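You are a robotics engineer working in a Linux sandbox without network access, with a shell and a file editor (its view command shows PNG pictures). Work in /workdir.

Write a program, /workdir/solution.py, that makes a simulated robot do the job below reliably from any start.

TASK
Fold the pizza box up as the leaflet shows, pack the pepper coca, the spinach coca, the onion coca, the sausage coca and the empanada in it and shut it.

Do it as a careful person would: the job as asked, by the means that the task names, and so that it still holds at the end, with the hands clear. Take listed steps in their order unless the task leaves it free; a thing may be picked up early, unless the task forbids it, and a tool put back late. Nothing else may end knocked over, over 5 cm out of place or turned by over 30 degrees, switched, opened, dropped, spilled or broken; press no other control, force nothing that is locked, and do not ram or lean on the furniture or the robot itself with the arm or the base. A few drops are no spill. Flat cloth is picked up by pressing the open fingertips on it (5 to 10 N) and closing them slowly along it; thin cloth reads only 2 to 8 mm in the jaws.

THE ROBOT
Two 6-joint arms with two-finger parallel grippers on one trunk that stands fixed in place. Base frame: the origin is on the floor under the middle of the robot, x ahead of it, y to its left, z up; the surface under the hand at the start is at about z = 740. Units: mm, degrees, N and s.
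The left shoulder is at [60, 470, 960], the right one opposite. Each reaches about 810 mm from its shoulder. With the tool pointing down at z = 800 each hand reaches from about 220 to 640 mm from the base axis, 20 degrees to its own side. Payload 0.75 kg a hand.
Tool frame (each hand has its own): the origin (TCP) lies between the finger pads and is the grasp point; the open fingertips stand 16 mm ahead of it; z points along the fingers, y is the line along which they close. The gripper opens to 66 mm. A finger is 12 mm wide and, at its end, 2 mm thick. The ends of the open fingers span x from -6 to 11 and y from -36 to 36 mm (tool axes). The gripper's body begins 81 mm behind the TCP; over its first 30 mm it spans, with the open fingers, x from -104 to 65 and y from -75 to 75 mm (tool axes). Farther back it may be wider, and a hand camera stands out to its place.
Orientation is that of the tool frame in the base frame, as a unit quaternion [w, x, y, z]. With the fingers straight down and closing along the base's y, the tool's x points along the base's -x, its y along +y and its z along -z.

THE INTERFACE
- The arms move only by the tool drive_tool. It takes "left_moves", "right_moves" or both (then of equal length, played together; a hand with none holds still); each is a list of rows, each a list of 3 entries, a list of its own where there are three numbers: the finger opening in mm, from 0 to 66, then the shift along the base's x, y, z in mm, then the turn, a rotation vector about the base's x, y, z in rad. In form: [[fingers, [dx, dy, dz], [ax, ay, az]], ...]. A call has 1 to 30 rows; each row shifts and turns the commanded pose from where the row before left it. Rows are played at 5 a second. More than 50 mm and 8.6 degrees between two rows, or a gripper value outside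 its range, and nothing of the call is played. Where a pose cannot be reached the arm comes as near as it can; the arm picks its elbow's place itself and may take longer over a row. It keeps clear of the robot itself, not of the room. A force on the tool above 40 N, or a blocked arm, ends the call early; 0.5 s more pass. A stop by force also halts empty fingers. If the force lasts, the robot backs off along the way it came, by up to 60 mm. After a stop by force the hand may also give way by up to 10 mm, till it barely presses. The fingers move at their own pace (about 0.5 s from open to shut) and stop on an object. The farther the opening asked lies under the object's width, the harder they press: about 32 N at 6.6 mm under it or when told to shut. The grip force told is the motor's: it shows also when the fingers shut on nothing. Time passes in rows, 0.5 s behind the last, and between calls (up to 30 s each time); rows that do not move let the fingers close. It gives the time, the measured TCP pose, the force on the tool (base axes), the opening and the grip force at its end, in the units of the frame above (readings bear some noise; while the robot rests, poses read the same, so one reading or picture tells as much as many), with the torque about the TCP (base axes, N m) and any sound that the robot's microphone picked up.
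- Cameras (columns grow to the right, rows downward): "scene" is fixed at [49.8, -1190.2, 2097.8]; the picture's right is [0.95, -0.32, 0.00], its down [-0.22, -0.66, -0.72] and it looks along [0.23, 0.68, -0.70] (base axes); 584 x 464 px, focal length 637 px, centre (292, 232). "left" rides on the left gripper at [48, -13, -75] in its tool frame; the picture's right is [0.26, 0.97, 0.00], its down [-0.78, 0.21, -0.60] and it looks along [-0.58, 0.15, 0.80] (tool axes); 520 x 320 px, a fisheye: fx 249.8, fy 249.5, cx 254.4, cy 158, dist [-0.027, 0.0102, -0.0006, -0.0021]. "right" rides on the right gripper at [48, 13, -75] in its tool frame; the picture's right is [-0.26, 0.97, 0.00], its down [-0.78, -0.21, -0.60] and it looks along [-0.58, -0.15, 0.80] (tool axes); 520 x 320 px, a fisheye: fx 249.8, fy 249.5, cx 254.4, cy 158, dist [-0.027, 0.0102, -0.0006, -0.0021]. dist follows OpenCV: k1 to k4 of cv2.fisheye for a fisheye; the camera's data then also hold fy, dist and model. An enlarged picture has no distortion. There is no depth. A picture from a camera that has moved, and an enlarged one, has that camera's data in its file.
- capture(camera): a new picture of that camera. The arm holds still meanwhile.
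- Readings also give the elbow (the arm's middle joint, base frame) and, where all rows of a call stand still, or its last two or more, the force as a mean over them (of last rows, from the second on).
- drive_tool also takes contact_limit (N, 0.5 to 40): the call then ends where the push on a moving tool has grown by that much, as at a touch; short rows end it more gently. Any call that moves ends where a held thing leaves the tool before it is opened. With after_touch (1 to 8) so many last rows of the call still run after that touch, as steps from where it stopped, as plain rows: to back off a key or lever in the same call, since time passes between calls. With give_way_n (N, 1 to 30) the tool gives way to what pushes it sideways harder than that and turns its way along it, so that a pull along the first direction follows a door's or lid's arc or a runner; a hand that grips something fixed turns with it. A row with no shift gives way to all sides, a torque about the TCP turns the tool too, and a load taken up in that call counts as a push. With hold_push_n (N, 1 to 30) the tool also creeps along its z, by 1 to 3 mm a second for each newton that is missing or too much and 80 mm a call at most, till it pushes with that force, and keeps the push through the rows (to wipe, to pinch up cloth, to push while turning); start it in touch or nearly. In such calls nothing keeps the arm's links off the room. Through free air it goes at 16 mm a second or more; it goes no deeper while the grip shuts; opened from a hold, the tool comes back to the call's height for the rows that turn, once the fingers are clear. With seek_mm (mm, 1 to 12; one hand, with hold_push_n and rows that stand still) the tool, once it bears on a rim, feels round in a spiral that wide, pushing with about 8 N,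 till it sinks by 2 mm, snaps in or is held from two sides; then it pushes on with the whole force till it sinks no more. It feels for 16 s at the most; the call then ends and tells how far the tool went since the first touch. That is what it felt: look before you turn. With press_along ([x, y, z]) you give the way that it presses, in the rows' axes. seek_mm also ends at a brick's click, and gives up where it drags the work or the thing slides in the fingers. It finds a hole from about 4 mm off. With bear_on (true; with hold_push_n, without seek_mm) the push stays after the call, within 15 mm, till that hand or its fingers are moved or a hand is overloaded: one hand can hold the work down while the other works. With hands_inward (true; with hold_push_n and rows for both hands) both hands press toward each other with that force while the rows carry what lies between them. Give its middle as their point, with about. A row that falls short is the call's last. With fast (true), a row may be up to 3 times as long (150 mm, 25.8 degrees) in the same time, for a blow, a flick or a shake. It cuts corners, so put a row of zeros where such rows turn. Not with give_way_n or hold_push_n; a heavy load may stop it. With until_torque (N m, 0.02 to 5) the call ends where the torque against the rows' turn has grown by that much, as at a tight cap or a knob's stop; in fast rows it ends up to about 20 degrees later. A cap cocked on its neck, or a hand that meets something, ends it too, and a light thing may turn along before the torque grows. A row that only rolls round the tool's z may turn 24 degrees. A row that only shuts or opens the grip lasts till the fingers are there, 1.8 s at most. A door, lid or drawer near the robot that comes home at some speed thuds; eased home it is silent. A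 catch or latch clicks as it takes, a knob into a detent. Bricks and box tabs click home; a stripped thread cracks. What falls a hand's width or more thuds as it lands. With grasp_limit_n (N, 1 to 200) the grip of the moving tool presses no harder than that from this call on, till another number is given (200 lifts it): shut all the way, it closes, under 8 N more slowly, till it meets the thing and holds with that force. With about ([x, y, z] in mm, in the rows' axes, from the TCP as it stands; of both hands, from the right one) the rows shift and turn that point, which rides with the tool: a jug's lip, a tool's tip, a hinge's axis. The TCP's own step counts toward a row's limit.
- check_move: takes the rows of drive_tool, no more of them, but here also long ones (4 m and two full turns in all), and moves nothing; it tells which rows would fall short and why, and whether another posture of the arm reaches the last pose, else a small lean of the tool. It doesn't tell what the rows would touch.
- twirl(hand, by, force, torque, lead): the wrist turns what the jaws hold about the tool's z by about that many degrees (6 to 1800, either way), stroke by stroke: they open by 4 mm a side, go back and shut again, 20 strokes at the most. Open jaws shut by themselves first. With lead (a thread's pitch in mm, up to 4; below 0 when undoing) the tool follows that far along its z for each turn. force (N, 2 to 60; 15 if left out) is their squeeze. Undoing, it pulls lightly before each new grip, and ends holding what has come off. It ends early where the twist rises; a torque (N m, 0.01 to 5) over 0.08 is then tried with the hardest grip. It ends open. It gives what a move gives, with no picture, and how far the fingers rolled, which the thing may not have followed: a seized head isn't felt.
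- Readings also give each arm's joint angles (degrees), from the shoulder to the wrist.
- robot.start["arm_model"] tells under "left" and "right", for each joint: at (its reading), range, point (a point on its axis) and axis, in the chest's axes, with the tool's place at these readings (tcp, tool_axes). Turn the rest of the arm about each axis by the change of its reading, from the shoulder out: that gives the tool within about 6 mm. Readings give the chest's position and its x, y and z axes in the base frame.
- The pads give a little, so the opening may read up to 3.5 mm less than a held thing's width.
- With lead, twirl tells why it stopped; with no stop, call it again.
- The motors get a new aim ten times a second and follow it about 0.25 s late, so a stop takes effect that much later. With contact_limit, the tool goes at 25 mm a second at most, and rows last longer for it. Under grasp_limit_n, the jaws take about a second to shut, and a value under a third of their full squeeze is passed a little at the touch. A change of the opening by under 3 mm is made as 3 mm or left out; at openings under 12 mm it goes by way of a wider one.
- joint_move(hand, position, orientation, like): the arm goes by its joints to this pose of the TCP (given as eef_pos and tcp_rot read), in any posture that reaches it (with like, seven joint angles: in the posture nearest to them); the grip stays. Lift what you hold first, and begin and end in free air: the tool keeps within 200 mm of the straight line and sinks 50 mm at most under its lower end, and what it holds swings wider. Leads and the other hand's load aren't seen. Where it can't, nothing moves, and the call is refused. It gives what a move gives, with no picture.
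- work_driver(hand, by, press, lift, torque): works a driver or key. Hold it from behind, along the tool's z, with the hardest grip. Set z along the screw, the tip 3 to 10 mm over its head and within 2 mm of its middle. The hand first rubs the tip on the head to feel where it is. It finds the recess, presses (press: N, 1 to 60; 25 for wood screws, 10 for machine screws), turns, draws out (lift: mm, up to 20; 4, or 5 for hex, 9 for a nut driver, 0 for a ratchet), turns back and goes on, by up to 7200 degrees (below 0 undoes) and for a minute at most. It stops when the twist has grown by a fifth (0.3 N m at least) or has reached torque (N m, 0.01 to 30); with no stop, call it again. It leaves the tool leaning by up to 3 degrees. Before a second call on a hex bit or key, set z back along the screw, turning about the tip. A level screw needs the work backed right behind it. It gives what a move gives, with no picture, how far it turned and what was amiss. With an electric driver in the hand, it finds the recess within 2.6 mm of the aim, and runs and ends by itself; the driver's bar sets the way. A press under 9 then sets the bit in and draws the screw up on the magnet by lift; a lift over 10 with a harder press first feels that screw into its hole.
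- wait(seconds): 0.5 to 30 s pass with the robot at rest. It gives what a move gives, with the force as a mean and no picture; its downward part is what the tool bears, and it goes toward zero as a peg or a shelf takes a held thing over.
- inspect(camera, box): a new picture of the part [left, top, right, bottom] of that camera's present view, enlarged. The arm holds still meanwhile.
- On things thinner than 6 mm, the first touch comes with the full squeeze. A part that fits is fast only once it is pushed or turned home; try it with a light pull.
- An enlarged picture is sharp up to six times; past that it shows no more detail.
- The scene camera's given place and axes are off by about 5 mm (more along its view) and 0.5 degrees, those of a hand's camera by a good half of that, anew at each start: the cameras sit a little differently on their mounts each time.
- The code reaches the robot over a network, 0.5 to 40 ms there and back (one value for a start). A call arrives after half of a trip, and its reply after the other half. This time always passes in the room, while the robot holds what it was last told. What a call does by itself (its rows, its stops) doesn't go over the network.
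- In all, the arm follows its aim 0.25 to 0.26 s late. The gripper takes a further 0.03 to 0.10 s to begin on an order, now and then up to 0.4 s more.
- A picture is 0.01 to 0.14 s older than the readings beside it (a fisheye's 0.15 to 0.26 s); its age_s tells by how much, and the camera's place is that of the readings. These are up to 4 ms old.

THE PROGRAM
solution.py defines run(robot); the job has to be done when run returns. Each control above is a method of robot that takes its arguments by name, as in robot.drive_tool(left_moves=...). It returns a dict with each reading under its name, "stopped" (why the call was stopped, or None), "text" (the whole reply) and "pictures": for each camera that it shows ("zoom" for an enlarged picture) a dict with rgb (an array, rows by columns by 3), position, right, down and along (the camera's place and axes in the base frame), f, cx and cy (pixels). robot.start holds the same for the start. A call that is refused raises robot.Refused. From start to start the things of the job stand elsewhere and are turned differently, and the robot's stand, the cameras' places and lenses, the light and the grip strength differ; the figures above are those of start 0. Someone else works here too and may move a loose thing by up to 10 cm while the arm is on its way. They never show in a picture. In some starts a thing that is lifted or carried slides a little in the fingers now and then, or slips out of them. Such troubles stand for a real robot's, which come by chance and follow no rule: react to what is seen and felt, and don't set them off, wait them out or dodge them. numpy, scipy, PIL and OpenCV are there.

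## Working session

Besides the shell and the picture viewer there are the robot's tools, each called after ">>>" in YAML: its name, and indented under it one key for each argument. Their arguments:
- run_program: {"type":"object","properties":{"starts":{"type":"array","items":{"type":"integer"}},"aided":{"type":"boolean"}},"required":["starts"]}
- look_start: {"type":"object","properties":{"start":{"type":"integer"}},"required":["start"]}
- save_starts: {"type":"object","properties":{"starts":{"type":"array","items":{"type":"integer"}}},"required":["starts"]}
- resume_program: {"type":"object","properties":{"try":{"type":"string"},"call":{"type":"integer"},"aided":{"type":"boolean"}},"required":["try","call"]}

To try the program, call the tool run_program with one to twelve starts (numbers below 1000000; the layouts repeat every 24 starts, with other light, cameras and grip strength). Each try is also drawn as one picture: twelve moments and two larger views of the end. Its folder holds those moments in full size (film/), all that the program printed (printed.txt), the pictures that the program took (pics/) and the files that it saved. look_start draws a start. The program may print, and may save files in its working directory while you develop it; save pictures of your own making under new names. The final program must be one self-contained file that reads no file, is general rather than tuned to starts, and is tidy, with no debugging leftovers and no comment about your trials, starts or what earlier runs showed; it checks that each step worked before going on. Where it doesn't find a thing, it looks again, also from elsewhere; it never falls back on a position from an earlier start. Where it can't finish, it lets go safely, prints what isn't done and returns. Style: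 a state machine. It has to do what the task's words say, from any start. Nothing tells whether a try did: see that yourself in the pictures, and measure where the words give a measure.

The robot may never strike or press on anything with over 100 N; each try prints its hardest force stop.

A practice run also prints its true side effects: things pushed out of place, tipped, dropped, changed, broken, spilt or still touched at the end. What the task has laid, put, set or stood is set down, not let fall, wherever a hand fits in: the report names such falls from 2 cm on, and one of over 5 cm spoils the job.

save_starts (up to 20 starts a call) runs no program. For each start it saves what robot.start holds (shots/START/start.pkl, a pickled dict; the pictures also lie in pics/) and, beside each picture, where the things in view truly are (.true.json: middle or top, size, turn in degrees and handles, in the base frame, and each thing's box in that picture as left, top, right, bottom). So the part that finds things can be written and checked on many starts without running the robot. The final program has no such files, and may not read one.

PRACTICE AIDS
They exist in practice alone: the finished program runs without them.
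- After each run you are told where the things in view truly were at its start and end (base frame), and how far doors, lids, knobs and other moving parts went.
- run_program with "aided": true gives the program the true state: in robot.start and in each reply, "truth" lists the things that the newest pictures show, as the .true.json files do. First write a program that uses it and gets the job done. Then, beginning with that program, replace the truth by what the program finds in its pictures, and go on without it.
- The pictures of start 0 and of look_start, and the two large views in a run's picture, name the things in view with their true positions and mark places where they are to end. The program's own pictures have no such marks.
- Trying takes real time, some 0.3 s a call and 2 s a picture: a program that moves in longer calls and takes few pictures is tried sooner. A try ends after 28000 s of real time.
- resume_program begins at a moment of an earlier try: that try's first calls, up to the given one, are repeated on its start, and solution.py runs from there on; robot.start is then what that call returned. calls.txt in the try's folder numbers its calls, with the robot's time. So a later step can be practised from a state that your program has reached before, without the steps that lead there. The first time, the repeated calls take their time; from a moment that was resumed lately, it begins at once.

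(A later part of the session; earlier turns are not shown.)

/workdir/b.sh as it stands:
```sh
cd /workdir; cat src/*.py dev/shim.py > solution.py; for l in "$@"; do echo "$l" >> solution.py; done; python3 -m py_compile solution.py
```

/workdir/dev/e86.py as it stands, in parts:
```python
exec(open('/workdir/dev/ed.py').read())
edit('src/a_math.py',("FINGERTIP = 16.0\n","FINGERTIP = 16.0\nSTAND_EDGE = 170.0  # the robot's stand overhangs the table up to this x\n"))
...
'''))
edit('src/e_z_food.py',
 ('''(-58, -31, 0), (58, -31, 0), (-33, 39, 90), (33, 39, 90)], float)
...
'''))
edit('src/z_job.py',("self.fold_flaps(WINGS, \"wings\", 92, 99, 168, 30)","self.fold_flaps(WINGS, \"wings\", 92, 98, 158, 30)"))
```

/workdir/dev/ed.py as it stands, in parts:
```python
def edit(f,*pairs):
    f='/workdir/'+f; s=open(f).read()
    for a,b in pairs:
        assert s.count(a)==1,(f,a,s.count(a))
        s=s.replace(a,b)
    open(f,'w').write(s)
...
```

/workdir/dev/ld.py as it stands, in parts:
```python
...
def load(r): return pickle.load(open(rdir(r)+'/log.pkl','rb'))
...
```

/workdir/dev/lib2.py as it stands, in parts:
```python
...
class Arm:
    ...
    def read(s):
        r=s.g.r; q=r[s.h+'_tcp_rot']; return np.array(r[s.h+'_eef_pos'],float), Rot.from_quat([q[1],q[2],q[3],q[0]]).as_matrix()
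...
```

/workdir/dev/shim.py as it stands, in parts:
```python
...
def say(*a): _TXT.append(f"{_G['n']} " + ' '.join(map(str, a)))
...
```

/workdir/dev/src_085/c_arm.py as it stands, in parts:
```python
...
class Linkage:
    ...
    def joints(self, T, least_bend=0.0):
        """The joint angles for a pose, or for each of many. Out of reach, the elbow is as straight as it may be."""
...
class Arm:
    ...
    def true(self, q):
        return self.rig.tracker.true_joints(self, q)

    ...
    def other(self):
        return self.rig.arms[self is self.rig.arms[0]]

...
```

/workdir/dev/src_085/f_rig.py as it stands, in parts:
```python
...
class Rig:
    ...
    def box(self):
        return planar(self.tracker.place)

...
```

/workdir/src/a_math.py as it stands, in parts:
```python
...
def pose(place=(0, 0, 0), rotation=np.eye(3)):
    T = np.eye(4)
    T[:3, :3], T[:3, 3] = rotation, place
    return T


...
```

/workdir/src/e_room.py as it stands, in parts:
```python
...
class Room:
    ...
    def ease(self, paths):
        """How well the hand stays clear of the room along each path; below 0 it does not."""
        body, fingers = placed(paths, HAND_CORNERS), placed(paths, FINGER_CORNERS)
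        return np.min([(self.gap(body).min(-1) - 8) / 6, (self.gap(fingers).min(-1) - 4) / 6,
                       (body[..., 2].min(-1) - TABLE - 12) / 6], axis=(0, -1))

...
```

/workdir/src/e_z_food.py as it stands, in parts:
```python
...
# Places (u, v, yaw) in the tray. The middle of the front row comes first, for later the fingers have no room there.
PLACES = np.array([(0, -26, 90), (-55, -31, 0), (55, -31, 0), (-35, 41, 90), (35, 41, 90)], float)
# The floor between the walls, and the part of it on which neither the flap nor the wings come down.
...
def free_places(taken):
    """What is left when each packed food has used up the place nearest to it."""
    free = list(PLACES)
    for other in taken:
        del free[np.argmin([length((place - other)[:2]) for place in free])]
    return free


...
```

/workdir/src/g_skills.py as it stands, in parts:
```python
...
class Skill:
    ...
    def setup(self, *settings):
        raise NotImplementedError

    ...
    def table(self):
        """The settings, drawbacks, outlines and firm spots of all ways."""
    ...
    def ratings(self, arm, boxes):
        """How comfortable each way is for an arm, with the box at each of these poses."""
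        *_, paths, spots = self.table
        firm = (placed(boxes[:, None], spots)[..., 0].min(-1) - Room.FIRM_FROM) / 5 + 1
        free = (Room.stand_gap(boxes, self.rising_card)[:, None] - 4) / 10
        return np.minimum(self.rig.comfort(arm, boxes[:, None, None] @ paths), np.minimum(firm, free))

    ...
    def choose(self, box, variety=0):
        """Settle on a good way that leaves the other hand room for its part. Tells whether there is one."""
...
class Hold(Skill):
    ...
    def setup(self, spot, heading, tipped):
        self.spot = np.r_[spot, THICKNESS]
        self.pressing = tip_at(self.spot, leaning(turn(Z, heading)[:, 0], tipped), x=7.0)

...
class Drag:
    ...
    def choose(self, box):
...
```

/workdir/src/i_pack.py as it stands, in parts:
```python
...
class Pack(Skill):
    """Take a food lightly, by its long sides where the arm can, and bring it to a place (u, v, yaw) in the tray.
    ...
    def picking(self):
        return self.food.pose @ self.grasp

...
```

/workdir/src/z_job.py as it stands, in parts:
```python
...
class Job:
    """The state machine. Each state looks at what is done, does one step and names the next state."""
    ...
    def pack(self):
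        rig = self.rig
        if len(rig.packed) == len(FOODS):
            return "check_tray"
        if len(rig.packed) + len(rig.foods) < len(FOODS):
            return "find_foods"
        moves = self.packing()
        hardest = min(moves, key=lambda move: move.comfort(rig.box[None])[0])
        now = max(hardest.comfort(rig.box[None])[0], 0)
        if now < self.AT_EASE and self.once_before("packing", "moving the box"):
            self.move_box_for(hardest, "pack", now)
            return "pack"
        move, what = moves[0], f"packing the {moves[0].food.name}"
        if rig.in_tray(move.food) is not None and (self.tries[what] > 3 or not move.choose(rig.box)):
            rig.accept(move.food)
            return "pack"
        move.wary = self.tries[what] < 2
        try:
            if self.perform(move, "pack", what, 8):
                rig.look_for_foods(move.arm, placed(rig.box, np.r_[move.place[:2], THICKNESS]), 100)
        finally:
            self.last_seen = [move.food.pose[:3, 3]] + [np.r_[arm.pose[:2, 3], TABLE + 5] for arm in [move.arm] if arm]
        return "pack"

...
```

```bash
cd /workdir && seq 0 23 | xargs -P2 -I{} sh -c 'python3 dev/fake.py {} 2>&1 | tail -1 | sed "s/ end .* real / /" | cut -c1-260'
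```

```text
1 survey(440,31,163) sides(410,20,150) ears(370,40,158) ears(400,40,158) wings(430,100,172) pack(380,40,172) 0 pep:0/0/0/1.0 0 spi:0/0/0/2.4 0 oni:0/0/0/3.6 0 sau:0/180/0/3.6 0 emp:0/0/0/2.5 356 15s cpu 15s sim 622s
0 survey(442,134,179) sides(410,120,180) ears(400,100,165) ears(360,60,158) wings(400,140,180) wings(410,140,180) pack(340,60,180) 0 pep:0/0/0/2.2 0 spi:0/0/0/3.2 0 oni:0/0/0/3.7 0 sau:0/0/0/3.1 0 emp:0/0/0/2.9 362 15s cpu 15s sim 627s
2 survey(450,30,180) sides(400,40,158) ears(410,100,165) ears(360,60,158) wings(400,80,180) wings(420,60,172) 0 pep:180/0/0/2.6 0 spi:180/0/0/1.7 0 oni:0/0/-8/1.1 0 sau:0/180/16/1.7 0 emp:0/0/-16/0.4 337 13s cpu 13s sim 616s
3 survey(367,-36,176) sides(370,-60,202) ears(400,20,150) ears(360,-40,202) front(420,20,172) wings(360,100,188) 0 pep:0/0/0/3.3 0 spi:0/0/0/2.4 0 oni:180/0/0/2.8 0 sau:180/180/-16/2.7 0 emp:0/0/-8/2.3 340 13s cpu 13s sim 623s
4 survey(410,-22,173) ears(400,20,150) ears(360,40,158) ears(410,40,158) wings(430,40,172) wings(440,100,180) pack(380,20,172) 0 pep:0/0/0/2.1 0 spi:180/0/0/2.6 0 oni:180/0/0/2.4 0 sau:0/0/0/1.8 0 emp:90/270/16/1.0 347 16s cpu 16s sim 603s
5 survey(399,76,179) ears(410,20,150) ears(410,80,165) ears(410,40,150) wings(440,60,172) wings(440,100,172) wings(430,100,172) pack(380,20,172) 0 pep:180/0/0/3.6 0 spi:180/0/0/3.7 0 oni:180/0/0/3.6 0 sau:0/0/0/3.9 0 emp:0/180/0/2.7 357 17s cpu 17s sim 622s
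6 survey(412,163,148) sides(400,120,150) ears(410,120,158) ears(400,200,150) front(430,140,172) pack(380,40,172) 0 pep:270/0/8/0.4 0 spi:0/0/0/2.3 0 oni:0/0/0/3.8 0 sau:0/180/0/1.8 0 emp:0/0/0/3.0 345 14s cpu 14s sim 648s
7 survey(412,125,153) sides(400,100,150) ears(400,100,165) ears(360,60,158) wings(400,80,180) wings(420,60,172) pack(340,-60,180) 0 pep:0/0/0/1.5 0 spi:180/0/0/4.0 0 oni:180/180/-8/3.9 0 sau:0/0/32/0.9 0 emp:0/0/8/1.2 366 16s cpu 16s sim 649s
8 survey(334,-25,140) sides(380,-20,150) ears(340,-60,202) front(340,-20,188) wings(400,100,180) pack(350,40,180) 0 pep:180/0/0/3.4 0 spi:180/0/0/3.6 0 oni:0/0/0/1.6 0 sau:180/0/-8/0.8 0 emp:0/0/0/2.3 341 15s cpu 16s sim 625s
9 survey(377,83,153) ears(400,100,165) ears(350,60,158) wings(420,120,172) wings(420,140,180) pack(340,60,180) 0 pep:0/0/0/4.0 0 spi:0/0/0/3.6 0 oni:0/0/0/3.4 0 sau:0/0/0/2.9 0 emp:0/0/0/2.1 340 15s cpu 15s sim 610s
10 survey(420,111,172) ears(360,60,158) wings(400,140,180) wings(410,140,180) pack(340,60,180) 0 pep:0/0/0/2.8 0 spi:0/0/0/3.9 0 oni:0/0/0/2.6 0 sau:0/0/0/3.6 0 emp:0/0/0/3.4 333 14s cpu 15s sim 600s
11 survey(391,106,-160) ears(400,120,-195) ears(410,20,-210) wings(420,40,-188) wings(400,100,-180) pack(370,60,-180) 0 pep:0/0/8/0.9 0 spi:0/0/0/1.4 0 oni:0/0/0/2.2 0 sau:270/270/8/1.2 0 emp:0/0/0/2.6 340 16s cpu 17s sim 603s
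12 survey(473,5,-166) sides(440,-40,-202) ears(340,-40,-172) ears(370,-20,-150) ears(340,-20,-172) wings(360,80,-172) wings(390,100,-172) pack(340,0,-165) 0 pep:0/0/0/2.7 0 spi:0/0/0/4.0 0 oni:0/0/0/2.9 0 sau:180/180/16/1.6 0 emp:180/0/8/1.0 379 17s cpu 17s si
13 survey(423,181,160) sides(400,80,158) ears(350,40,158) wings(400,60,180) wings(440,100,180) pack(390,20,180) 0 pep:180/0/0/3.5 0 spi:180/0/0/4.0 0 oni:0/0/0/2.8 0 sau:180/180/-8/2.6 0 emp:180/0/-8/3.8 342 16s cpu 16s sim 611s
14 survey(464,-64,12) sides(420,-40,30) ears(400,-200,30) ears(400,-200,15) front(400,-180,0) pack(330,-20,-8) 0 pep:0/0/0/2.7 0 spi:0/0/0/1.8 0 oni:0/0/8/1.1 0 sau:0/0/0/3.0 0 emp:0/0/0/1.1 334 17s cpu 17s sim 585s
15 survey(403,53,164) ears(350,40,158) wings(420,40,172) wings(430,120,172) pack(390,20,172) 0 pep:0/0/0/3.8 0 spi:0/0/0/2.6 0 oni:0/0/0/1.1 0 sau:270/90/8/0.8 0 emp:0/0/0/2.4 336 17s cpu 18s sim 606s
16 survey(369,55,-162) ears(370,60,-202) ears(400,60,-195) ears(360,40,-202) wings(400,60,-180) wings(400,80,-180) wings(400,100,-180) pack(380,40,-188) 0 pep:180/0/0/2.0 0 spi:180/0/0/2.4 0 oni:0/0/0/2.8 0 sau:180/0/0/2.3 0 emp:0/0/0/1.7 353 16s cpu 16s sim 6
17 survey(361,121,-178) sides(370,60,-202) ears(400,100,-195) ears(360,60,-202) wings(420,60,-188) wings(400,100,-180) pack(330,60,-180) 0 pep:0/0/0/3.6 0 spi:0/0/0/3.5 0 oni:0/0/0/2.6 0 sau:0/0/0/2.8 0 emp:0/0/0/3.8 348 16s cpu 17s sim 646s
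18 survey(440,131,161) sides(400,120,150) ears(410,120,158) ears(360,60,158) wings(440,120,165) wings(440,140,165) pack(340,60,180) 0 pep:0/0/0/2.2 0 spi:0/0/0/1.1 0 oni:180/0/0/2.4 0 sau:0/0/0/2.5 0 emp:0/0/0/3.6 347 16s cpu 16s sim 635s
19 survey(446,-45,168) ears(410,20,150) ears(400,100,165) ears(400,200,150) front(420,140,172) 0 pep:0/0/0/3.0 0 spi:0/0/0/1.3 288 STUCK there is no place for packing the onion coca 291 16s cpu 16s sim 505s
20 survey(333,103,-165) sides(370,180,-202) sides(350,120,-195) sides(370,180,-202) ears(420,240,-202) front(400,120,-180) wings(400,100,-180) pack(340,60,-180) 0 pep:0/0/0/1.0 0 spi:0/0/0/1.8 0 oni:0/0/0/2.5 0 sau:0/0/0/2.2 0 emp:180/180/0/1.2 352 15s cpu 15s
21 survey(376,18,171) sides(380,-20,195) ears(380,-40,150) ears(340,-20,202) front(340,-20,188) wings(360,80,188) wings(400,100,180) pack(340,60,180) 0 pep:0/0/0/3.3 0 spi:0/0/0/4.0 0 oni:0/0/0/3.0 0 sau:0/0/0/3.3 0 emp:0/0/0/2.1 355 16s cpu 16s sim 646s
22 survey(345,-8,156) sides(380,-20,150) ears(350,-60,202) front(370,20,180) wings(400,100,180) pack(380,40,172) 0 pep:180/0/0/0.9 0 spi:0/0/0/3.0 0 oni:0/0/0/3.7 0 sau:0/0/0/3.3 0 emp:0/180/0/2.6 341 16s cpu 16s sim 624s
23 survey(289,52,-168) sides(370,60,-202) ears(400,60,-195) ears(360,40,-202) wings(440,160,-195) pack(380,40,-188) 0 pep:0/0/0/3.5 0 spi:0/0/0/2.6 0 oni:0/0/0/1.9 0 sau:0/180/0/2.4 0 emp:0/0/0/1.2 340 15s cpu 15s sim 641s
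```

```bash
cd /workdir && cat dev/fake2.py | head -40; python3 dev/fake.py 19 v | tail -12 | cut -c1-140; python3 - <<'E'
import json
for t in json.load(open('/workdir/shots/19/pics/000_scene.true.json'))['things']:
    if 'pizza box ' not in t['name']: print(t['name'],t.get('centre'),t.get('size'),t.get('yaw'))
E
```

```text
def _lf(s,arm,around,reach=190):
    for n in FOODS:
        if length(FP[n][:2]-around[:2])<reach:
            f=Food(1,n,np.r_[FP[n][:3]],FP[n][3])
            if s.is_well_packed(f): s.accept(f)
            else: s.foods[n]=f
FP={n:np.r_[T[n]['centre'][:2],T[n]['yaw'],750] for n in FOODS if n in T}
if len(FP)<5:
    FP={}
    for f in __import__('glob').glob(f'/workdir/shots/{st}/pics/*.true.json'):
        for t in json.load(open(f))['things']:
            if t['name'] in FOODS: FP[t['name']]=np.r_[t['centre'][:2],t['yaw'],750]
    _hid=[n for n in FOODS if n not in FP]
    for n in _hid:
        if n in FOODS[:3]:
            i=FOODS.index(n); a,b=[k for k in range(3) if FOODS[k] in FP][:2] if sum(FOODS[k] in FP for k in range(3))>1 else (None,None)
            FP[n]=FP[FOODS[a]]+(FP[FOODS[b]]-FP[FOODS[a]])*[1,1,0,0]*(i-a)/(b-a) if a is not None else [FP[k] for k in FOODS[:3] if k in FP][0]+[45*(i+1),0,0,0]
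        else: FP[n]=[FP[k] for k in FOODS[3:] if k in FP][0]+[-80,0,0,0]
Rig.look_for_foods=_lf
def _run(s):
    n=s.food.name; c=float(s.arm.ease(s.picking()[None])); say('Pack',n,s.arm.name,s.way.settings,round(c,1),round(s.way.merit,1)) if V else 0
    _TXT.append(f"0 {n[:3]}:{s.way.settings[0]}/{s.way.settings[1]}/{s.way.settings[2]}/{c:.1f}") if not V else 0
    s.rig.fly(s.arm,shifted(s.picking(),85*Z)); s.rig.fly(s.arm,shifted(s.rig.box@s.outline()[0],100*Z)); del s.rig.foods[n]; s.rig.set_down.add(n)
    FP[n]=np.r_[placed(s.rig.box,np.r_[s.place[:2],0])[:2],s.place[2]+s.way.settings[1]+s.tracker.place[2],743]
Pack.run=_run
281 raise_lid>pack 420 140 172 
281 pack>find_foods 420 140 172 
284 find_foods>pack 420 140 172 
284 pack>pack 420 140 172 
284 Pack pepper coca left [0, 0, 0] 3.0 1.0
286 pack>pack 420 140 172 
286 Pack spinach coca left [0, 0, 0] 1.3 1.0
288 pack>pack 420 140 172 
288 STUCK there is no place for packing the onion coca
291 give_up>None 420 140 172 
291 end 22:25 real 16s cpu 16s sim 505s
19
pizza box [446.0, -45.0, 741.0] [203.0, 183.0, 3.0] 168.0
pepper coca [555.0, 434.0, 760.0] [56.0, 46.0, 20.0] -125.0
spinach coca [628.0, 392.0, 760.0] [56.0, 46.0, 20.0] -126.0
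onion coca [702.0, 349.0, 760.0] [56.0, 46.0, 20.0] -116.0
sausage coca [531.0, -569.0, 760.0] [56.0, 46.0, 20.0] -54.0
empanada [600.0, -520.0, 760.0] [56.0, 46.0, 20.0] -52.0
```

```bash
cd /workdir && cat >> dev/fake2.py <<'E'
if os.environ.get('DBG'):
    _pk0=Job.packing
    def _packing(s):
        M=_pk0(s)
        for m in M:
            if m.food.name=='onion coca':
                a=s.rig.arms[0]; R=m.ratings(a,s.rig.box[None])[0]; E=a.ease(m.picks)
                say('onion',m.place,m.landing,[(tuple(t),round(e,1),round(r,1)) for t,e,r in zip(m.table[0],E.tolist(),R.tolist()) if e>0])
        return M
    Job.packing=_packing
E
DBG=1 python3 dev/fake.py 19 v | grep onion | cut -c1-400
```

```text
284 onion [-52. -31.   0.] [-52. -31.   0.] [((90, 270, 24), 1.3, -0.1)]
284 onion [-52. -31.   0.] [-52. -31.   0.] [((90, 270, 24), 1.3, -0.1)]
284 onion [-52. -31.   0.] [-52. -31.   0.] [((90, 270, 24), 1.3, -0.1)]
286 onion [-55. -31.   0.] [-61. -31.   0.] []
288 onion [-55. -31.   0.] [-61. -31.   0.] []
288 onion [-55. -31.   0.] [-61. -31.   0.] []
288 STUCK there is no place for packing the onion coca
```

```bash
cd /workdir && cat >> dev/fake2.py <<'E'
if os.environ.get('DBG')=='2':
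    def _packing(s):
        M=_pk0(s)
        for m in M:
            if m.food.name=='onion coca' and not s.rig.packed:
                a=s.rig.arms[0]
                for h,t in product(range(0,360,90),range(-40,41,8)):
                    m.setup(h,0,t); P=m.picking()[None]; U=pose(45*Z)@P
                    if a.ease(P)>-1: say('onion',h,t,a.ease(P).round(1),a.ease(U).round(1),s.rig.room.ease(U).round(1),s.rig.room.ease(P).round(1),a.linkage.joints(P[0]).round())
        return M
    Job.packing=_packing
E
DBG=2 python3 dev/fake.py 19 v | grep "onion [0-9]* " | sort -u | cut -c1-200; python3 - <<'E'
import json,numpy as np
for s in range(24):
    o=[]
    for f in __import__('glob').glob(f'/workdir/shots/{s}/pics/*.true.json'):
      for t in json.load(open(f))['things']:
        if 'coca' in t['name'] or t['name']=='empanada':
            c=np.array(t['centre'][:2]); v=c-[60,470*np.sign(c[1])]; d=np.hypot(*v)
            if d>585: o.append(f"{t['name'][:3]} {d:.0f} rel{(t['yaw']-np.degrees(np.arctan2(v[1],v[0]))+90)%180-90:.0f}")
    if o: print(s,set(o))
E
```

```text
284 onion 270 -16 -0.1 0.3 3.5 -0.7 [  -9.   67.   34.   -5.   63. -161.]
284 onion 270 -24 0.8 0.7 3.5 -0.7 [  -8.   59.   52.  -10.   46. -157.]
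284 onion 270 -32 1.7 1.4 3.5 -0.7 [  -7.   55.   64.  -19.   32. -148.]
284 onion 270 -40 0.8 1.3 3.5 -1.3 [  -7.   53.   73.  -38.   20. -129.]
284 onion 90 16 -0.5 -0.0 3.5 -0.7 [-9. 70. 29. -5. 66. 18.]
284 onion 90 24 1.3 1.2 3.5 -0.7 [ -8.  60.  50. -10.  47.  23.]
284 onion 90 32 2.0 2.0 3.5 -0.7 [ -8.  55.  62. -18.  33.  31.]
284 onion 90 40 0.9 1.4 3.5 -1.3 [ -7.  53.  72. -36.  21.  49.]
2 {'oni 601 rel41'}
4 {'emp 636 rel-88'}
6 {'pep 617 rel86'}
7 {'emp 593 rel42', 'sau 649 rel45'}
11 {'pep 606 rel27', 'sau 601 rel-82'}
12 {'emp 606 rel-0', 'sau 617 rel-11'}
14 {'oni 600 rel-35'}
15 {'sau 612 rel-87'}
19 {'oni 653 rel75'}
```

```bash
cd /workdir && cat > dev/e87.py <<'E'
exec(open('/workdir/dev/ed.py').read())
edit('src/e_z_food.py',("(-55, -31, 0), (55, -31, 0)","(-55, -27, 0), (55, -27, 0)"))
edit('src/z_job.py',('''        move, what = moves[0], f"packing the {moves[0].food.name}"
''','''        move, what = moves[0], f"packing the {moves[0].food.name}"
        if not move.choose(rig.box):
            elsewhere = [Pack(rig, move.food, place) for place in free_places(rig.packed.values())]
            move = next((other for other in elsewhere if other.choose(rig.box)), move)
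'''))
E
python3 dev/e87.py; sh b.sh; for s in 19 4 6 7 11 12 15 2; do echo $s; done | xargs -P2 -I{} sh -c 'python3 dev/fake.py {} 2>&1 | tail -1 | sed "s/ end .* real / /;s/ .*\(pack(\)/ \1/" | cut -c1-260'
```

```text
4 pack(380,20,172) 0 pep:0/0/0/2.1 0 spi:180/0/0/2.6 0 oni:180/0/0/2.4 0 sau:0/0/0/1.8 0 emp:90/270/16/1.0 347 16s cpu 16s sim 603s
19 pack(360,40,180) 0 sau:0/0/0/3.2 0 emp:0/0/0/2.0 308 STUCK checking the tray did not work in 20 tries 309 18s cpu 18s sim 546s
6 pack(380,40,172) 0 pep:270/0/8/0.4 0 spi:0/0/0/2.3 0 oni:0/0/0/3.8 0 sau:0/180/0/1.8 0 emp:0/0/0/3.0 345 14s cpu 14s sim 648s
7 pack(330,-60,180) 0 pep:0/0/0/1.5 0 spi:180/0/0/4.0 0 oni:180/180/-8/3.9 0 sau:0/0/32/0.9 0 emp:0/0/8/1.2 366 16s cpu 16s sim 649s
11 pack(370,60,-180) 0 pep:0/0/8/0.9 0 spi:0/0/0/1.4 0 oni:0/0/0/2.2 0 sau:270/270/8/1.2 0 emp:0/0/0/2.6 340 16s cpu 16s sim 603s
12 pack(340,0,-165) 0 pep:0/0/0/2.7 0 spi:0/0/0/4.0 0 oni:0/0/0/2.9 0 sau:180/180/16/1.6 0 emp:180/0/8/1.0 379 16s cpu 17s sim 689s
15 pack(390,20,172) 0 pep:0/0/0/3.8 0 spi:0/0/0/2.6 0 oni:0/0/0/1.1 0 sau:270/90/8/0.8 0 emp:0/0/0/2.4 336 16s cpu 17s sim 606s
2 survey(450,30,180) sides(400,40,158) ears(410,100,165) ears(360,60,158) wings(400,80,180) wings(420,60,172) 0 pep:180/0/0/2.6 0 spi:180/0/0/1.7 0 oni:0/0/-8/1.1 0 sau:0/180/16/1.7 0 emp:0/0/-16/0.4 337 13s cpu 13s sim 616s
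```

```bash
cd /workdir && DBG=1 python3 dev/fake.py 19 v | sed -n '/find_foods>pack/,$p' | head -36 | cut -c1-220
```

```text
284 find_foods>pack 420 140 172 
284 onion [-52. -27.   0.] [-52. -27.   0.] [((90, 90, 24), 1.3, 0.0), ((90, 90, 32), 2.0, 0.0), ((90, 270, 24), 1.3, -0.3), ((270, 90, -32), 1.7, 0.0), ((270, 90, -24), 0.8, 0.0), ((270, 270, -24), 0.8, -0.8)]
284 onion [-52. -27.   0.] [-52. -27.   0.] [((90, 90, 24), 1.3, 0.0), ((90, 90, 32), 2.0, 0.0), ((90, 270, 24), 1.3, -0.3), ((270, 90, -32), 1.7, 0.0), ((270, 90, -24), 0.8, 0.0), ((270, 270, -24), 0.8, -0.8)]
284 pack>pack 420 140 172 
284 onion [-52. -27.   0.] [-52. -27.   0.] [((90, 90, 24), 1.3, 0.0), ((90, 90, 32), 2.0, 0.0), ((90, 270, 24), 1.3, -0.3), ((270, 90, -32), 1.7, 0.0), ((270, 90, -24), 0.8, 0.0), ((270, 270, -24), 0.8, -0.8)]
284 Pack pepper coca left [0, 0, 0] 3.0 1.0
286 pack>pack 420 140 172 
286 onion [-55. -27.   0.] [-61. -27.   0.] [((90, 90, 24), 1.3, 0.0), ((90, 90, 32), 2.0, 0.0), ((270, 90, -32), 1.7, 0.0), ((270, 90, -24), 0.8, 0.0), ((270, 270, -32), 1.7, -2.8)]
286 Pack spinach coca left [0, 0, 0] 1.3 1.0
288 pack>pack 420 140 172 
288 onion [-55. -27.   0.] [-61. -27.   0.] [((90, 90, 24), 1.3, 0.0), ((90, 90, 32), 2.0, 0.0), ((270, 90, -32), 1.7, 0.0), ((270, 90, -24), 0.8, 0.0), ((270, 270, -32), 1.7, -2.8)]
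288 onion [-55. -27.   0.] [-61. -27.   0.] [((90, 90, 24), 1.3, 0.0), ((90, 90, 32), 2.0, 0.0), ((270, 90, -32), 1.7, 0.0), ((270, 90, -24), 0.8, 0.0), ((270, 270, -32), 1.7, -2.8)]
288 Pack onion coca left [90, 90, 24] 1.3 -0.3
290 pack>pack 420 140 172 
290 Grip right side left 1.5
299 pack>pack 360 40 180 
299 Pack sausage coca right [0, 0, 0] 3.2 1.0
302 pack>pack 360 40 180 
302 Pack empanada right [0, 0, 0] 2.0 1.0
304 pack>pack 360 40 180 
304 pack>check_tray 360 40 180 
306 check_tray>pack 360 40 180 
306 pack>check_tray 360 40 180 
307 check_tray>pack 360 40 180 
307 pack>check_tray 360 40 180 
308 check_tray>pack 360 40 180 
308 pack>check_tray 360 40 180 
308 check_tray>pack 360 40 180 
308 pack>check_tray 360 40 180 
308 check_tray>pack 360 40 180 
308 pack>check_tray 360 40 180 
308 check_tray>pack 360 40 180 
308 pack>check_tray 360 40 180 
308 check_tray>pack 360 40 180 
308 pack>check_tray 360 40 180 
308 check_tray>pack 360 40 180 
```

```bash
cd /workdir && sh b.sh && cp -r src dev/src_086
```

```text
(no output)
```

>>> run_program:
  starts: [26,31,37,41,46,47,43,38,32,36,27,44]
  aided: true

```text
start 26: the program ran to its end; ended at 1933 s after 779 calls; force stops 0; side effects: none; picture: runs/086_start26/film.png
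truly, at the start (base frame, mm): pizza box middle [450.0, 30.0, 741.0], turned 180.0 degrees; pepper coca middle [576.0, 453.0, 760.0], turned -165.0 degrees; pizza box inside top [450.0, 29.0, 743.0], turned 180.0 degrees; spinach coca middle [605.0, 374.0, 760.0], turned -166.0 degrees; onion coca middle [635.0, 294.0, 760.0], turned -156.0 degrees; sausage coca middle [347.0, -463.0, 760.0], turned 78.0 degrees; empanada middle [264.0, -445.0, 760.0], turned 81.0 degrees; pizza box right lid wing middle [332.0, -202.0, 741.0], turned to 0.0 degrees (shut 90.0, open 0.0); pizza box lid middle [449.0, -199.0, 741.0], turned to 0.0 degrees (shut 90.0, open 0.0); pizza box right back ear middle [322.0, -86.0, 741.0], turned to 0.0 degrees (shut 90.0, open 0.0); pizza box back wall middle [449.0, -87.0, 741.0], turned to -0.0 degrees (shut 90.0, open 0.0); pizza box lid flap middle [448.0, -306.0, 741.0], turned to 0.0 degrees (shut 90.0, open 0.0); pizza box right front ear middle [323.0, 148.0, 741.0], turned to -0.0 degrees (shut 90.0, open 0.0); pizza box right side middle [323.0, 31.0, 741.0], turned to 0.0 degrees (shut 90.0, open 0.0); pizza box left lid wing middle [566.0, -203.0, 741.0], turned to 0.0 degrees (shut 90.0, open 0.0); pizza box left back ear middle [576.0, -87.0, 741.0], turned to 0.0 degrees (shut 90.0, open 0.0)
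truly, at the end (base frame, mm): pizza box middle [390.0, 49.0, 741.0], turned 177.0 degrees; pizza box inside top [390.0, 47.0, 743.0], turned 177.0 degrees; serving board middle [306.0, -454.0, 745.0], turned 78.0 degrees; pizza box wall top middle [395.0, 137.0, 793.0], turned to 81.7 degrees (shut 90.0, open 0.0); pizza box front wall middle [395.0, 140.0, 767.0], turned to 89.6 degrees (shut 90.0, open 0.0); pizza box inner wall middle [395.0, 133.0, 768.0], turned to 98.1 degrees (shut 90.0, open 0.0); serving board middle [605.0, 374.0, 745.0], turned -160.0 degrees
truly, parts that move: pizza box right lid wing turns from 90 (shut) to 0 (open) degrees: 0 at the start, 0 to 162.8 on the way, 97.2 at the end; pizza box lid turns from 90 (shut) to 0 (open) degrees: 0 at the start, -1.3 to 94.4 on the way, 94.4 at the end; pizza box right back ear turns from 90 (shut) to 0 (open) degrees: 0 at the start, -75.9 to 161.3 on the way, 91.8 at the end; pizza box back wall turns from 90 (shut) to 0 (open) degrees: -0 at the start, -4.2 to 90.7 on the way, 87.8 at the end; pizza box lid flap turns from 90 (shut) to 0 (open) degrees: 0 at the start, 0 to 115.5 on the way, 84.5 at the end; pizza box right front ear turns from 90 (shut) to 0 (open) degrees: -0 at the start, -76 to 163.7 on the way, 89.6 at the end; pizza box right side turns from 90 (shut) to 0 (open) degrees: 0 at the start, 0 to 159.7 on the way, 91.4 at the end; pizza box left lid wing turns from 90 (shut) to 0 (open) degrees: 0 at the start, -0.1 to 162.1 on the way, 97 at the end

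start 31: the program ran to its end; ended at 1835 s after 787 calls; force stops 2, the hardest at 40 N; side effects: none; picture: runs/086_start31/film.png
truly, at the start (base frame, mm): pizza box middle [412.0, 125.0, 741.0], turned 153.0 degrees; pepper coca middle [497.0, 596.0, 760.0], turned 166.0 degrees; pizza box inside top [411.0, 123.0, 743.0], turned 153.0 degrees; spinach coca middle [484.0, 512.0, 760.0], turned 165.0 degrees; onion coca middle [470.0, 428.0, 760.0], turned 175.0 degrees; sausage coca middle [701.0, -368.0, 760.0], turned 54.0 degrees; empanada middle [633.0, -318.0, 760.0], turned 57.0 degrees; serving board middle [484.0, 512.0, 745.0], turned 171.0 degrees; pizza box right front ear middle [353.0, 288.0, 741.0], turned to -0.0 degrees (shut 90.0, open 0.0); pizza box inner wall middle [492.0, 280.0, 741.0], turned to -0.0 degrees (shut 90.0, open 0.0); pizza box wall top middle [479.0, 255.0, 741.0], turned to -0.0 degrees (shut 90.0, open 0.0); pizza box front wall middle [466.0, 229.0, 741.0], turned to -0.0 degrees (shut 90.0, open 0.0); pizza box right side middle [299.0, 183.0, 741.0], turned to 0.0 degrees (shut 90.0, open 0.0); pizza box left front ear middle [579.0, 171.0, 741.0], turned to -0.0 degrees (shut 90.0, open 0.0)
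truly, at the end (base frame, mm): pizza box middle [374.0, -85.0, 741.0], turned 179.0 degrees; pizza box inside top [374.0, -86.0, 743.0], turned 179.0 degrees; serving board middle [484.0, 512.0, 745.0], turned 171.0 degrees; pizza box back wall middle [373.0, -177.0, 767.0], turned to 88.2 degrees (shut 90.0, open 0.0); pizza box lid middle [374.0, -91.0, 789.0], turned to 94.0 degrees (shut 90.0, open 0.0); pizza box right lid wing middle [280.0, -88.0, 769.0], turned to 98.1 degrees (shut 90.0, open 0.0); pizza box right side middle [274.0, -83.0, 767.0], turned to 91.5 degrees (shut 90.0, open 0.0)
truly, parts that move: pizza box right front ear turns from 90 (shut) to 0 (open) degrees: -0 at the start, -68.1 to 163.7 on the way, 89.6 at the end; pizza box inner wall turns from 90 (shut) to 0 (open) degrees: -0 at the start, -0.1 to 109.7 on the way, 92.2 at the end; pizza box wall top turns from 90 (shut) to 0 (open) degrees: -0 at the start, -0.1 to 98 on the way, 86.9 at the end; pizza box front wall turns from 90 (shut) to 0 (open) degrees: -0 at the start, -0.6 to 90.5 on the way, 89.5 at the end; pizza box right side turns from 90 (shut) to 0 (open) degrees: 0 at the start, 0 to 157.6 on the way, 91.5 at the end; pizza box left front ear turns from 90 (shut) to 0 (open) degrees: -0 at the start, -70.8 to 162.8 on the way, 89.7 at the end; pizza box lid flap turns from 90 (shut) to 0 (open) degrees: 0 at the start, 0 to 122.1 on the way, 85.9 at the end; pizza box lid turns from 90 (shut) to 0 (open) degrees: -0 at the start, -1.4 to 94 on the way, 94 at the end

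start 37: the program ran to its end; ended at 1307 s after 566 calls; force stops 2, the hardest at 40 N; side effects: none; picture: runs/086_start37/film.png
truly, at the start (base frame, mm): pizza box middle [423.0, 181.0, 741.0], turned 160.0 degrees; pepper coca middle [443.0, 573.0, 760.0], turned -149.0 degrees; pizza box inside top [422.0, 180.0, 743.0], turned 160.0 degrees; spinach coca middle [492.0, 504.0, 760.0], turned -151.0 degrees; onion coca middle [541.0, 434.0, 760.0], turned -141.0 degrees; sausage coca middle [529.0, -319.0, 760.0], turned 106.0 degrees; empanada middle [447.0, -342.0, 760.0], turned 109.0 degrees; pizza box lid middle [345.0, -35.0, 741.0], turned to 0.0 degrees (shut 90.0, open 0.0); pizza box back wall middle [383.0, 71.0, 741.0], turned to -0.0 degrees (shut 90.0, open 0.0); pizza box right front ear middle [342.0, 335.0, 741.0], turned to -0.0 degrees (shut 90.0, open 0.0); pizza box right lid wing middle [234.0, 2.0, 741.0], turned to 0.0 degrees (shut 90.0, open 0.0); pizza box left lid wing middle [455.0, -77.0, 741.0], turned to 0.0 degrees (shut 90.0, open 0.0); pizza box lid flap middle [309.0, -136.0, 741.0], turned to 0.0 degrees (shut 90.0, open 0.0); pizza box right back ear middle [264.0, 114.0, 741.0], turned to 0.0 degrees (shut 90.0, open 0.0); pizza box right side middle [303.0, 224.0, 741.0], turned to 0.0 degrees (shut 90.0, open 0.0); pizza box left back ear middle [503.0, 29.0, 741.0], turned to 0.0 degrees (shut 90.0, open 0.0)
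truly, at the end (base frame, mm): pizza box middle [350.0, 55.0, 741.0], turned 149.0 degrees; pepper coca middle [443.0, 573.0, 760.0], turned -149.0 degrees; pizza box inside top [349.0, 54.0, 743.0], turned 149.0 degrees; spinach coca middle [492.0, 504.0, 760.0], turned -151.0 degrees; onion coca middle [541.0, 434.0, 760.0], turned -141.0 degrees; sausage coca middle [529.0, -319.0, 760.0], turned 106.0 degrees; empanada middle [447.0, -342.0, 760.0], turned 109.0 degrees; serving board middle [492.0, 504.0, 745.0], turned -144.0 degrees; serving board middle [488.0, -331.0, 745.0], turned 106.0 degrees; pizza box lid flap middle [175.0, -232.0, 742.0], turned to 0.1 degrees (shut 90.0, open 0.0); pizza box left lid wing middle [329.0, -204.0, 742.0], turned to 0.8 degrees (shut 90.0, open 0.0); pizza box right front ear middle [335.0, 168.0, 767.0], turned to 89.3 degrees (shut 90.0, open 0.0); pizza box wall top middle [414.0, 160.0, 785.0], turned to 53.8 degrees (shut 90.0, open 0.0); pizza box inner wall middle [400.0, 138.0, 792.0], turned to 65.3 degrees (shut 90.0, open 0.0); pizza box front wall middle [406.0, 147.0, 762.0], turned to 51.8 degrees (shut 90.0, open 0.0); pizza box lid middle [231.0, -140.0, 741.0], turned to 0.0 degrees (shut 90.0, open 0.0)
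truly, parts that move: pizza box lid turns from 90 (shut) to 0 (open) degrees: 0 at the start, -0.4 to 4 on the way, 0 at the end; pizza box back wall turns from 90 (shut) to 0 (open) degrees: -0 at the start, -4.1 to 0.5 on the way, -0 at the end; pizza box right front ear turns from 90 (shut) to 0 (open) degrees: -0 at the start, -69.3 to 163.5 on the way, 89.3 at the end; pizza box right lid wing turns from 90 (shut) to 0 (open) degrees: 0 at the start, 0 to 1.2 on the way, 0.7 at the end; pizza box left lid wing turns from 90 (shut) to 0 (open) degrees: 0 at the start, 0 to 0.8 on the way, 0.8 at the end; pizza box lid flap turns from 90 (shut) to 0 (open) degrees: 0 at the start, 0 to 0.4 on the way, 0.1 at the end; pizza box right back ear turns from 90 (shut) to 0 (open) degrees: 0 at the start, -69.2 to 161.5 on the way, 95.8 at the end; pizza box right side turns from 90 (shut) to 0 (open) degrees: 0 at the start, 0 to 158 on the way, 90.9 at the end
Not done: the front, the tabs, the wings, the flap, raising the lid, packing, shutting the lid (rolling the front did not work in 6 tries).

start 41: the program ran to its end; ended at 1906 s after 782 calls; force stops 1, the hardest at 42 N; side effects: none; picture: runs/086_start41/film.png
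truly, at the start (base frame, mm): pizza box middle [361.0, 121.0, 741.0], turned -178.0 degrees; pepper coca middle [520.0, 434.0, 760.0], turned 47.0 degrees; pizza box inside top [361.0, 119.0, 743.0], turned -178.0 degrees; spinach coca middle [454.0, 487.0, 760.0], turned 46.0 degrees; onion coca middle [387.0, 539.0, 760.0], turned 56.0 degrees; sausage coca middle [410.0, -476.0, 760.0], turned -46.0 degrees; empanada middle [472.0, -417.0, 760.0], turned -43.0 degrees; pizza box inner wall middle [354.0, 295.0, 741.0], turned to -0.0 degrees (shut 90.0, open 0.0); serving board middle [454.0, 487.0, 745.0], turned 52.0 degrees; pizza box wall top middle [355.0, 267.0, 741.0], turned to -0.0 degrees (shut 90.0, open 0.0); pizza box lid middle [370.0, -108.0, 741.0], turned to 0.0 degrees (shut 90.0, open 0.0); pizza box back wall middle [366.0, 4.0, 741.0], turned to -0.0 degrees (shut 90.0, open 0.0); pizza box front wall middle [356.0, 238.0, 741.0], turned to -0.0 degrees (shut 90.0, open 0.0); pizza box left front ear middle [483.0, 244.0, 741.0], turned to -0.0 degrees (shut 90.0, open 0.0); pizza box right lid wing middle [253.0, -116.0, 741.0], turned to 0.0 degrees (shut 90.0, open 0.0); pizza box right back ear middle [239.0, -1.0, 741.0], turned to 0.0 degrees (shut 90.0, open 0.0)
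truly, at the end (base frame, mm): pizza box middle [358.0, 48.0, 741.0], turned -180.0 degrees; pizza box inside top [358.0, 47.0, 743.0], turned -180.0 degrees; serving board middle [441.0, -446.0, 745.0], turned -46.0 degrees; serving board middle [454.0, 487.0, 745.0], turned 52.0 degrees; pizza box wall top middle [358.0, 137.0, 793.0], turned to 81.9 degrees (shut 90.0, open 0.0); pizza box front wall middle [358.0, 140.0, 767.0], turned to 89.5 degrees (shut 90.0, open 0.0); pizza box inner wall middle [358.0, 133.0, 768.0], turned to 97.2 degrees (shut 90.0, open 0.0); pizza box lid flap middle [358.0, 129.0, 765.0], turned to 85.9 degrees (shut 90.0, open 0.0)
truly, parts that move: pizza box inner wall turns from 90 (shut) to 0 (open) degrees: -0 at the start, -0 to 109.6 on the way, 97.2 at the end; pizza box wall top turns from 90 (shut) to 0 (open) degrees: -0 at the start, -0.1 to 97.8 on the way, 81.9 at the end; pizza box lid turns from 90 (shut) to 0 (open) degrees: 0 at the start, -1.3 to 94 on the way, 94 at the end; pizza box back wall turns from 90 (shut) to 0 (open) degrees: -0 at the start, -3.4 to 90.7 on the way, 88.1 at the end; pizza box front wall turns from 90 (shut) to 0 (open) degrees: -0 at the start, -1 to 90.3 on the way, 89.5 at the end; pizza box left front ear turns from 90 (shut) to 0 (open) degrees: -0 at the start, -75.8 to 163.6 on the way, 89.6 at the end; pizza box right lid wing turns from 90 (shut) to 0 (open) degrees: 0 at the start, 0 to 163.7 on the way, 98.4 at the end; pizza box right back ear turns from 90 (shut) to 0 (open) degrees: 0 at the start, -59.7 to 162.2 on the way, 95.3 at the end

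start 46: the program ran to its end; ended at 1426 s after 611 calls; force stops 4, the hardest at 40 N; side effects: none; picture: runs/086_start46/film.png
truly, at the start (base frame, mm): pizza box middle [345.0, -8.0, 741.0], turned 156.0 degrees; pepper coca middle [596.0, 241.0, 760.0], turned 56.0 degrees; pizza box inside top [344.0, -10.0, 743.0], turned 156.0 degrees; spinach coca middle [522.0, 283.0, 760.0], turned 55.0 degrees; onion coca middle [448.0, 324.0, 760.0], turned 65.0 degrees; sausage coca middle [531.0, -549.0, 760.0], turned -31.0 degrees; empanada middle [575.0, -476.0, 760.0], turned -28.0 degrees; pizza box left back ear middle [413.0, -167.0, 741.0], turned to 0.0 degrees (shut 90.0, open 0.0); pizza box left lid wing middle [356.0, -269.0, 741.0], turned to 0.0 degrees (shut 90.0, open 0.0); pizza box back wall middle [297.0, -115.0, 741.0], turned to -0.0 degrees (shut 90.0, open 0.0); pizza box lid middle [250.0, -217.0, 741.0], turned to -0.0 degrees (shut 90.0, open 0.0); pizza box left side middle [461.0, -61.0, 741.0], turned to 0.0 degrees (shut 90.0, open 0.0); pizza box right front ear middle [278.0, 151.0, 741.0], turned to -0.0 degrees (shut 90.0, open 0.0); pizza box front wall middle [394.0, 98.0, 741.0], turned to -0.0 degrees (shut 90.0, open 0.0); pizza box wall top middle [406.0, 125.0, 741.0], turned to -0.0 degrees (shut 90.0, open 0.0); pizza box inner wall middle [417.0, 151.0, 741.0], turned to -0.0 degrees (shut 90.0, open 0.0)
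truly, at the end (base frame, mm): pizza box middle [373.0, 64.0, 742.0], turned 157.0 degrees; pepper coca middle [596.0, 241.0, 760.0], turned 56.0 degrees; pizza box inside top [373.0, 62.0, 743.0], turned 157.0 degrees; spinach coca middle [522.0, 283.0, 760.0], turned 55.0 degrees; onion coca middle [448.0, 324.0, 760.0], turned 65.0 degrees; sausage coca middle [531.0, -549.0, 760.0], turned -31.0 degrees; empanada middle [575.0, -476.0, 760.0], turned -28.0 degrees; pizza box lid flap middle [243.0, -247.0, 742.0], turned to 0.4 degrees (shut 90.0, open 0.0); serving board middle [522.0, 283.0, 745.0], turned 61.0 degrees; serving board middle [553.0, -512.0, 745.0], turned -31.0 degrees; pizza box left lid wing middle [391.0, -196.0, 742.0], turned to 0.1 degrees (shut 90.0, open 0.0); pizza box wall top middle [408.0, 145.0, 793.0], turned to 80.2 degrees (shut 90.0, open 0.0); pizza box front wall middle [409.0, 148.0, 767.0], turned to 89.5 degrees (shut 90.0, open 0.0); pizza box inner wall middle [406.0, 142.0, 769.0], turned to 98.9 degrees (shut 90.0, open 0.0); pizza box lid middle [284.0, -148.0, 741.0], turned to 0.1 degrees (shut 90.0, open 0.0); pizza box right side middle [280.0, 103.0, 767.0], turned to 91.5 degrees (shut 90.0, open 0.0)
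truly, parts that move: pizza box left back ear turns from 90 (shut) to 0 (open) degrees: 0 at the start, -75.2 to 163.5 on the way, 97.1 at the end; pizza box left lid wing turns from 90 (shut) to 0 (open) degrees: 0 at the start, 0 to 11.8 on the way, 0.1 at the end; pizza box back wall turns from 90 (shut) to 0 (open) degrees: -0 at the start, -1.5 to 0.5 on the way, -0.1 at the end; pizza box lid turns from 90 (shut) to 0 (open) degrees: -0 at the start, -0.5 to 1.2 on the way, 0.1 at the end; pizza box left side turns from 90 (shut) to 0 (open) degrees: 0 at the start, 0 to 161.2 on the way, 91.4 at the end; pizza box right front ear turns from 90 (shut) to 0 (open) degrees: -0 at the start, -69 to 163 on the way, 89.6 at the end; pizza box front wall turns from 90 (shut) to 0 (open) degrees: -0 at the start, -2.1 to 90 on the way, 89.5 at the end; pizza box wall top turns from 90 (shut) to 0 (open) degrees: -0 at the start, -0.7 to 93 on the way, 80.2 at the end
Not done: the wings, the flap, raising the lid, packing, shutting the lid (lifting the left lid wing did not work in 10 tries).

start 47: the program ran to its end; ended at 1330 s after 539 calls; force stops 0; side effects: none; picture: runs/086_start47/film.png
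truly, at the start (base frame, mm): pizza box middle [289.0, 52.0, 741.0], turned -168.0 degrees; pepper coca middle [443.0, 367.0, 760.0], turned 31.0 degrees; pizza box inside top [289.0, 50.0, 743.0], turned -168.0 degrees; spinach coca middle [394.0, 436.0, 760.0], turned 29.0 degrees; onion coca middle [345.0, 505.0, 760.0], turned 39.0 degrees; sausage coca middle [385.0, -448.0, 760.0], turned 131.0 degrees; empanada middle [320.0, -503.0, 760.0], turned 134.0 degrees; pizza box back wall middle [314.0, -63.0, 741.0], turned to -0.0 degrees (shut 90.0, open 0.0); pizza box left front ear middle [388.0, 193.0, 741.0], turned to -0.0 degrees (shut 90.0, open 0.0); pizza box lid middle [338.0, -172.0, 741.0], turned to 0.0 degrees (shut 90.0, open 0.0); pizza box left back ear middle [438.0, -35.0, 741.0], turned to 0.0 degrees (shut 90.0, open 0.0); pizza box left lid wing middle [453.0, -151.0, 741.0], turned to 0.0 degrees (shut 90.0, open 0.0); pizza box right back ear middle [190.0, -89.0, 741.0], turned to 0.0 degrees (shut 90.0, open 0.0); pizza box inner wall middle [252.0, 222.0, 741.0], turned to -0.0 degrees (shut 90.0, open 0.0); pizza box wall top middle [258.0, 194.0, 741.0], turned to -0.0 degrees (shut 90.0, open 0.0); serving board middle [394.0, 436.0, 745.0], turned 36.0 degrees
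truly, at the end (base frame, mm): pizza box middle [355.0, 46.0, 741.0], turned 155.0 degrees; pepper coca middle [444.0, 368.0, 760.0], turned 31.0 degrees; pizza box inside top [354.0, 45.0, 743.0], turned 155.0 degrees; spinach coca middle [394.0, 437.0, 760.0], turned 30.0 degrees; onion coca middle [345.0, 506.0, 760.0], turned 40.0 degrees; sausage coca middle [385.0, -448.0, 760.0], turned 131.0 degrees; empanada middle [320.0, -503.0, 760.0], turned 134.0 degrees; serving board middle [352.0, -476.0, 745.0], turned 131.0 degrees; serving board middle [395.0, 437.0, 745.0], turned 36.0 degrees; pizza box lid flap middle [214.0, -260.0, 742.0], turned to 0.1 degrees (shut 90.0, open 0.0); pizza box left lid wing middle [364.0, -214.0, 742.0], turned to 0.6 degrees (shut 90.0, open 0.0); pizza box wall top middle [406.0, 157.0, 785.0], turned to 53.8 degrees (shut 90.0, open 0.0); pizza box lid middle [259.0, -162.0, 742.0], turned to -0.0 degrees (shut 90.0, open 0.0); pizza box inner wall middle [395.0, 134.0, 792.0], turned to 65.3 degrees (shut 90.0, open 0.0); pizza box front wall middle [400.0, 144.0, 762.0], turned to 51.7 degrees (shut 90.0, open 0.0); pizza box right side middle [263.0, 88.0, 767.0], turned to 91.1 degrees (shut 90.0, open 0.0)
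truly, parts that move: pizza box back wall turns from 90 (shut) to 0 (open) degrees: -0 at the start, -3.2 to 0.9 on the way, 0 at the end; pizza box left front ear turns from 90 (shut) to 0 (open) degrees: -0 at the start, -77.1 to 163.2 on the way, 89.5 at the end; pizza box lid turns from 90 (shut) to 0 (open) degrees: 0 at the start, -0.2 to 2.9 on the way, -0 at the end; pizza box left back ear turns from 90 (shut) to 0 (open) degrees: 0 at the start, -77.5 to 163.4 on the way, 97.5 at the end; pizza box left lid wing turns from 90 (shut) to 0 (open) degrees: 0 at the start, 0 to 0.6 on the way, 0.6 at the end; pizza box right back ear turns from 90 (shut) to 0 (open) degrees: 0 at the start, -70.6 to 162 on the way, 96.1 at the end; pizza box inner wall turns from 90 (shut) to 0 (open) degrees: -0 at the start, -0 to 110.9 on the way, 65.3 at the end; pizza box wall top turns from 90 (shut) to 0 (open) degrees: -0 at the start, -0.3 to 98.1 on the way, 53.8 at the end
Not done: the front, the tabs, the wings, the flap, raising the lid, packing, shutting the lid (rolling the front did not work in 6 tries).

start 43: the program ran to its end; ended at 2066 s after 827 calls; force stops 2, the hardest at 40 N; side effects: none; picture: runs/086_start43/film.png
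truly, at the start (base frame, mm): pizza box middle [446.0, -45.0, 741.0], turned 168.0 degrees; pepper coca middle [554.0, 434.0, 760.0], turned -125.0 degrees; pizza box inside top [446.0, -47.0, 743.0], turned 168.0 degrees; spinach coca middle [628.0, 392.0, 760.0], turned -126.0 degrees; onion coca middle [702.0, 349.0, 760.0], turned -116.0 degrees; sausage coca middle [531.0, -569.0, 760.0], turned -54.0 degrees; empanada middle [600.0, -520.0, 760.0], turned -52.0 degrees; pizza box right front ear middle [346.0, 96.0, 741.0], turned to -0.0 degrees (shut 90.0, open 0.0); pizza box inner wall middle [481.0, 126.0, 741.0], turned to -0.0 degrees (shut 90.0, open 0.0); pizza box wall top middle [476.0, 98.0, 741.0], turned to -0.0 degrees (shut 90.0, open 0.0); pizza box front wall middle [470.0, 70.0, 741.0], turned to -0.0 degrees (shut 90.0, open 0.0); pizza box right side middle [322.0, -19.0, 741.0], turned to 0.0 degrees (shut 90.0, open 0.0); pizza box right back ear middle [298.0, -134.0, 741.0], turned to 0.0 degrees (shut 90.0, open 0.0); pizza box right lid wing middle [285.0, -249.0, 741.0], turned to 0.0 degrees (shut 90.0, open 0.0); pizza box left front ear middle [594.0, 44.0, 741.0], turned to -0.0 degrees (shut 90.0, open 0.0); pizza box back wall middle [423.0, -160.0, 741.0], turned to -0.0 degrees (shut 90.0, open 0.0)
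truly, at the end (base frame, mm): pizza box middle [386.0, 26.0, 741.0], turned -179.0 degrees; pizza box inside top [386.0, 24.0, 743.0], turned -179.0 degrees; pizza box wall top middle [384.0, 156.0, 778.0], turned to 53.0 degrees (shut 90.0, open 0.0); serving board middle [565.0, -545.0, 745.0], turned -55.0 degrees; pizza box inner wall middle [385.0, 133.0, 791.0], turned to 64.0 degrees (shut 90.0, open 0.0); pizza box front wall middle [385.0, 137.0, 758.0], turned to 40.5 degrees (shut 90.0, open 0.0); pizza box right front ear middle [313.0, 114.0, 766.0], turned to 88.1 degrees (shut 90.0, open 0.0); serving board middle [629.0, 391.0, 745.0], turned -120.0 degrees; pizza box lid flap middle [385.0, 109.0, 765.0], turned to 78.7 degrees (shut 90.0, open 0.0); pizza box left front ear middle [456.0, 116.0, 766.0], turned to 88.1 degrees (shut 90.0, open 0.0)
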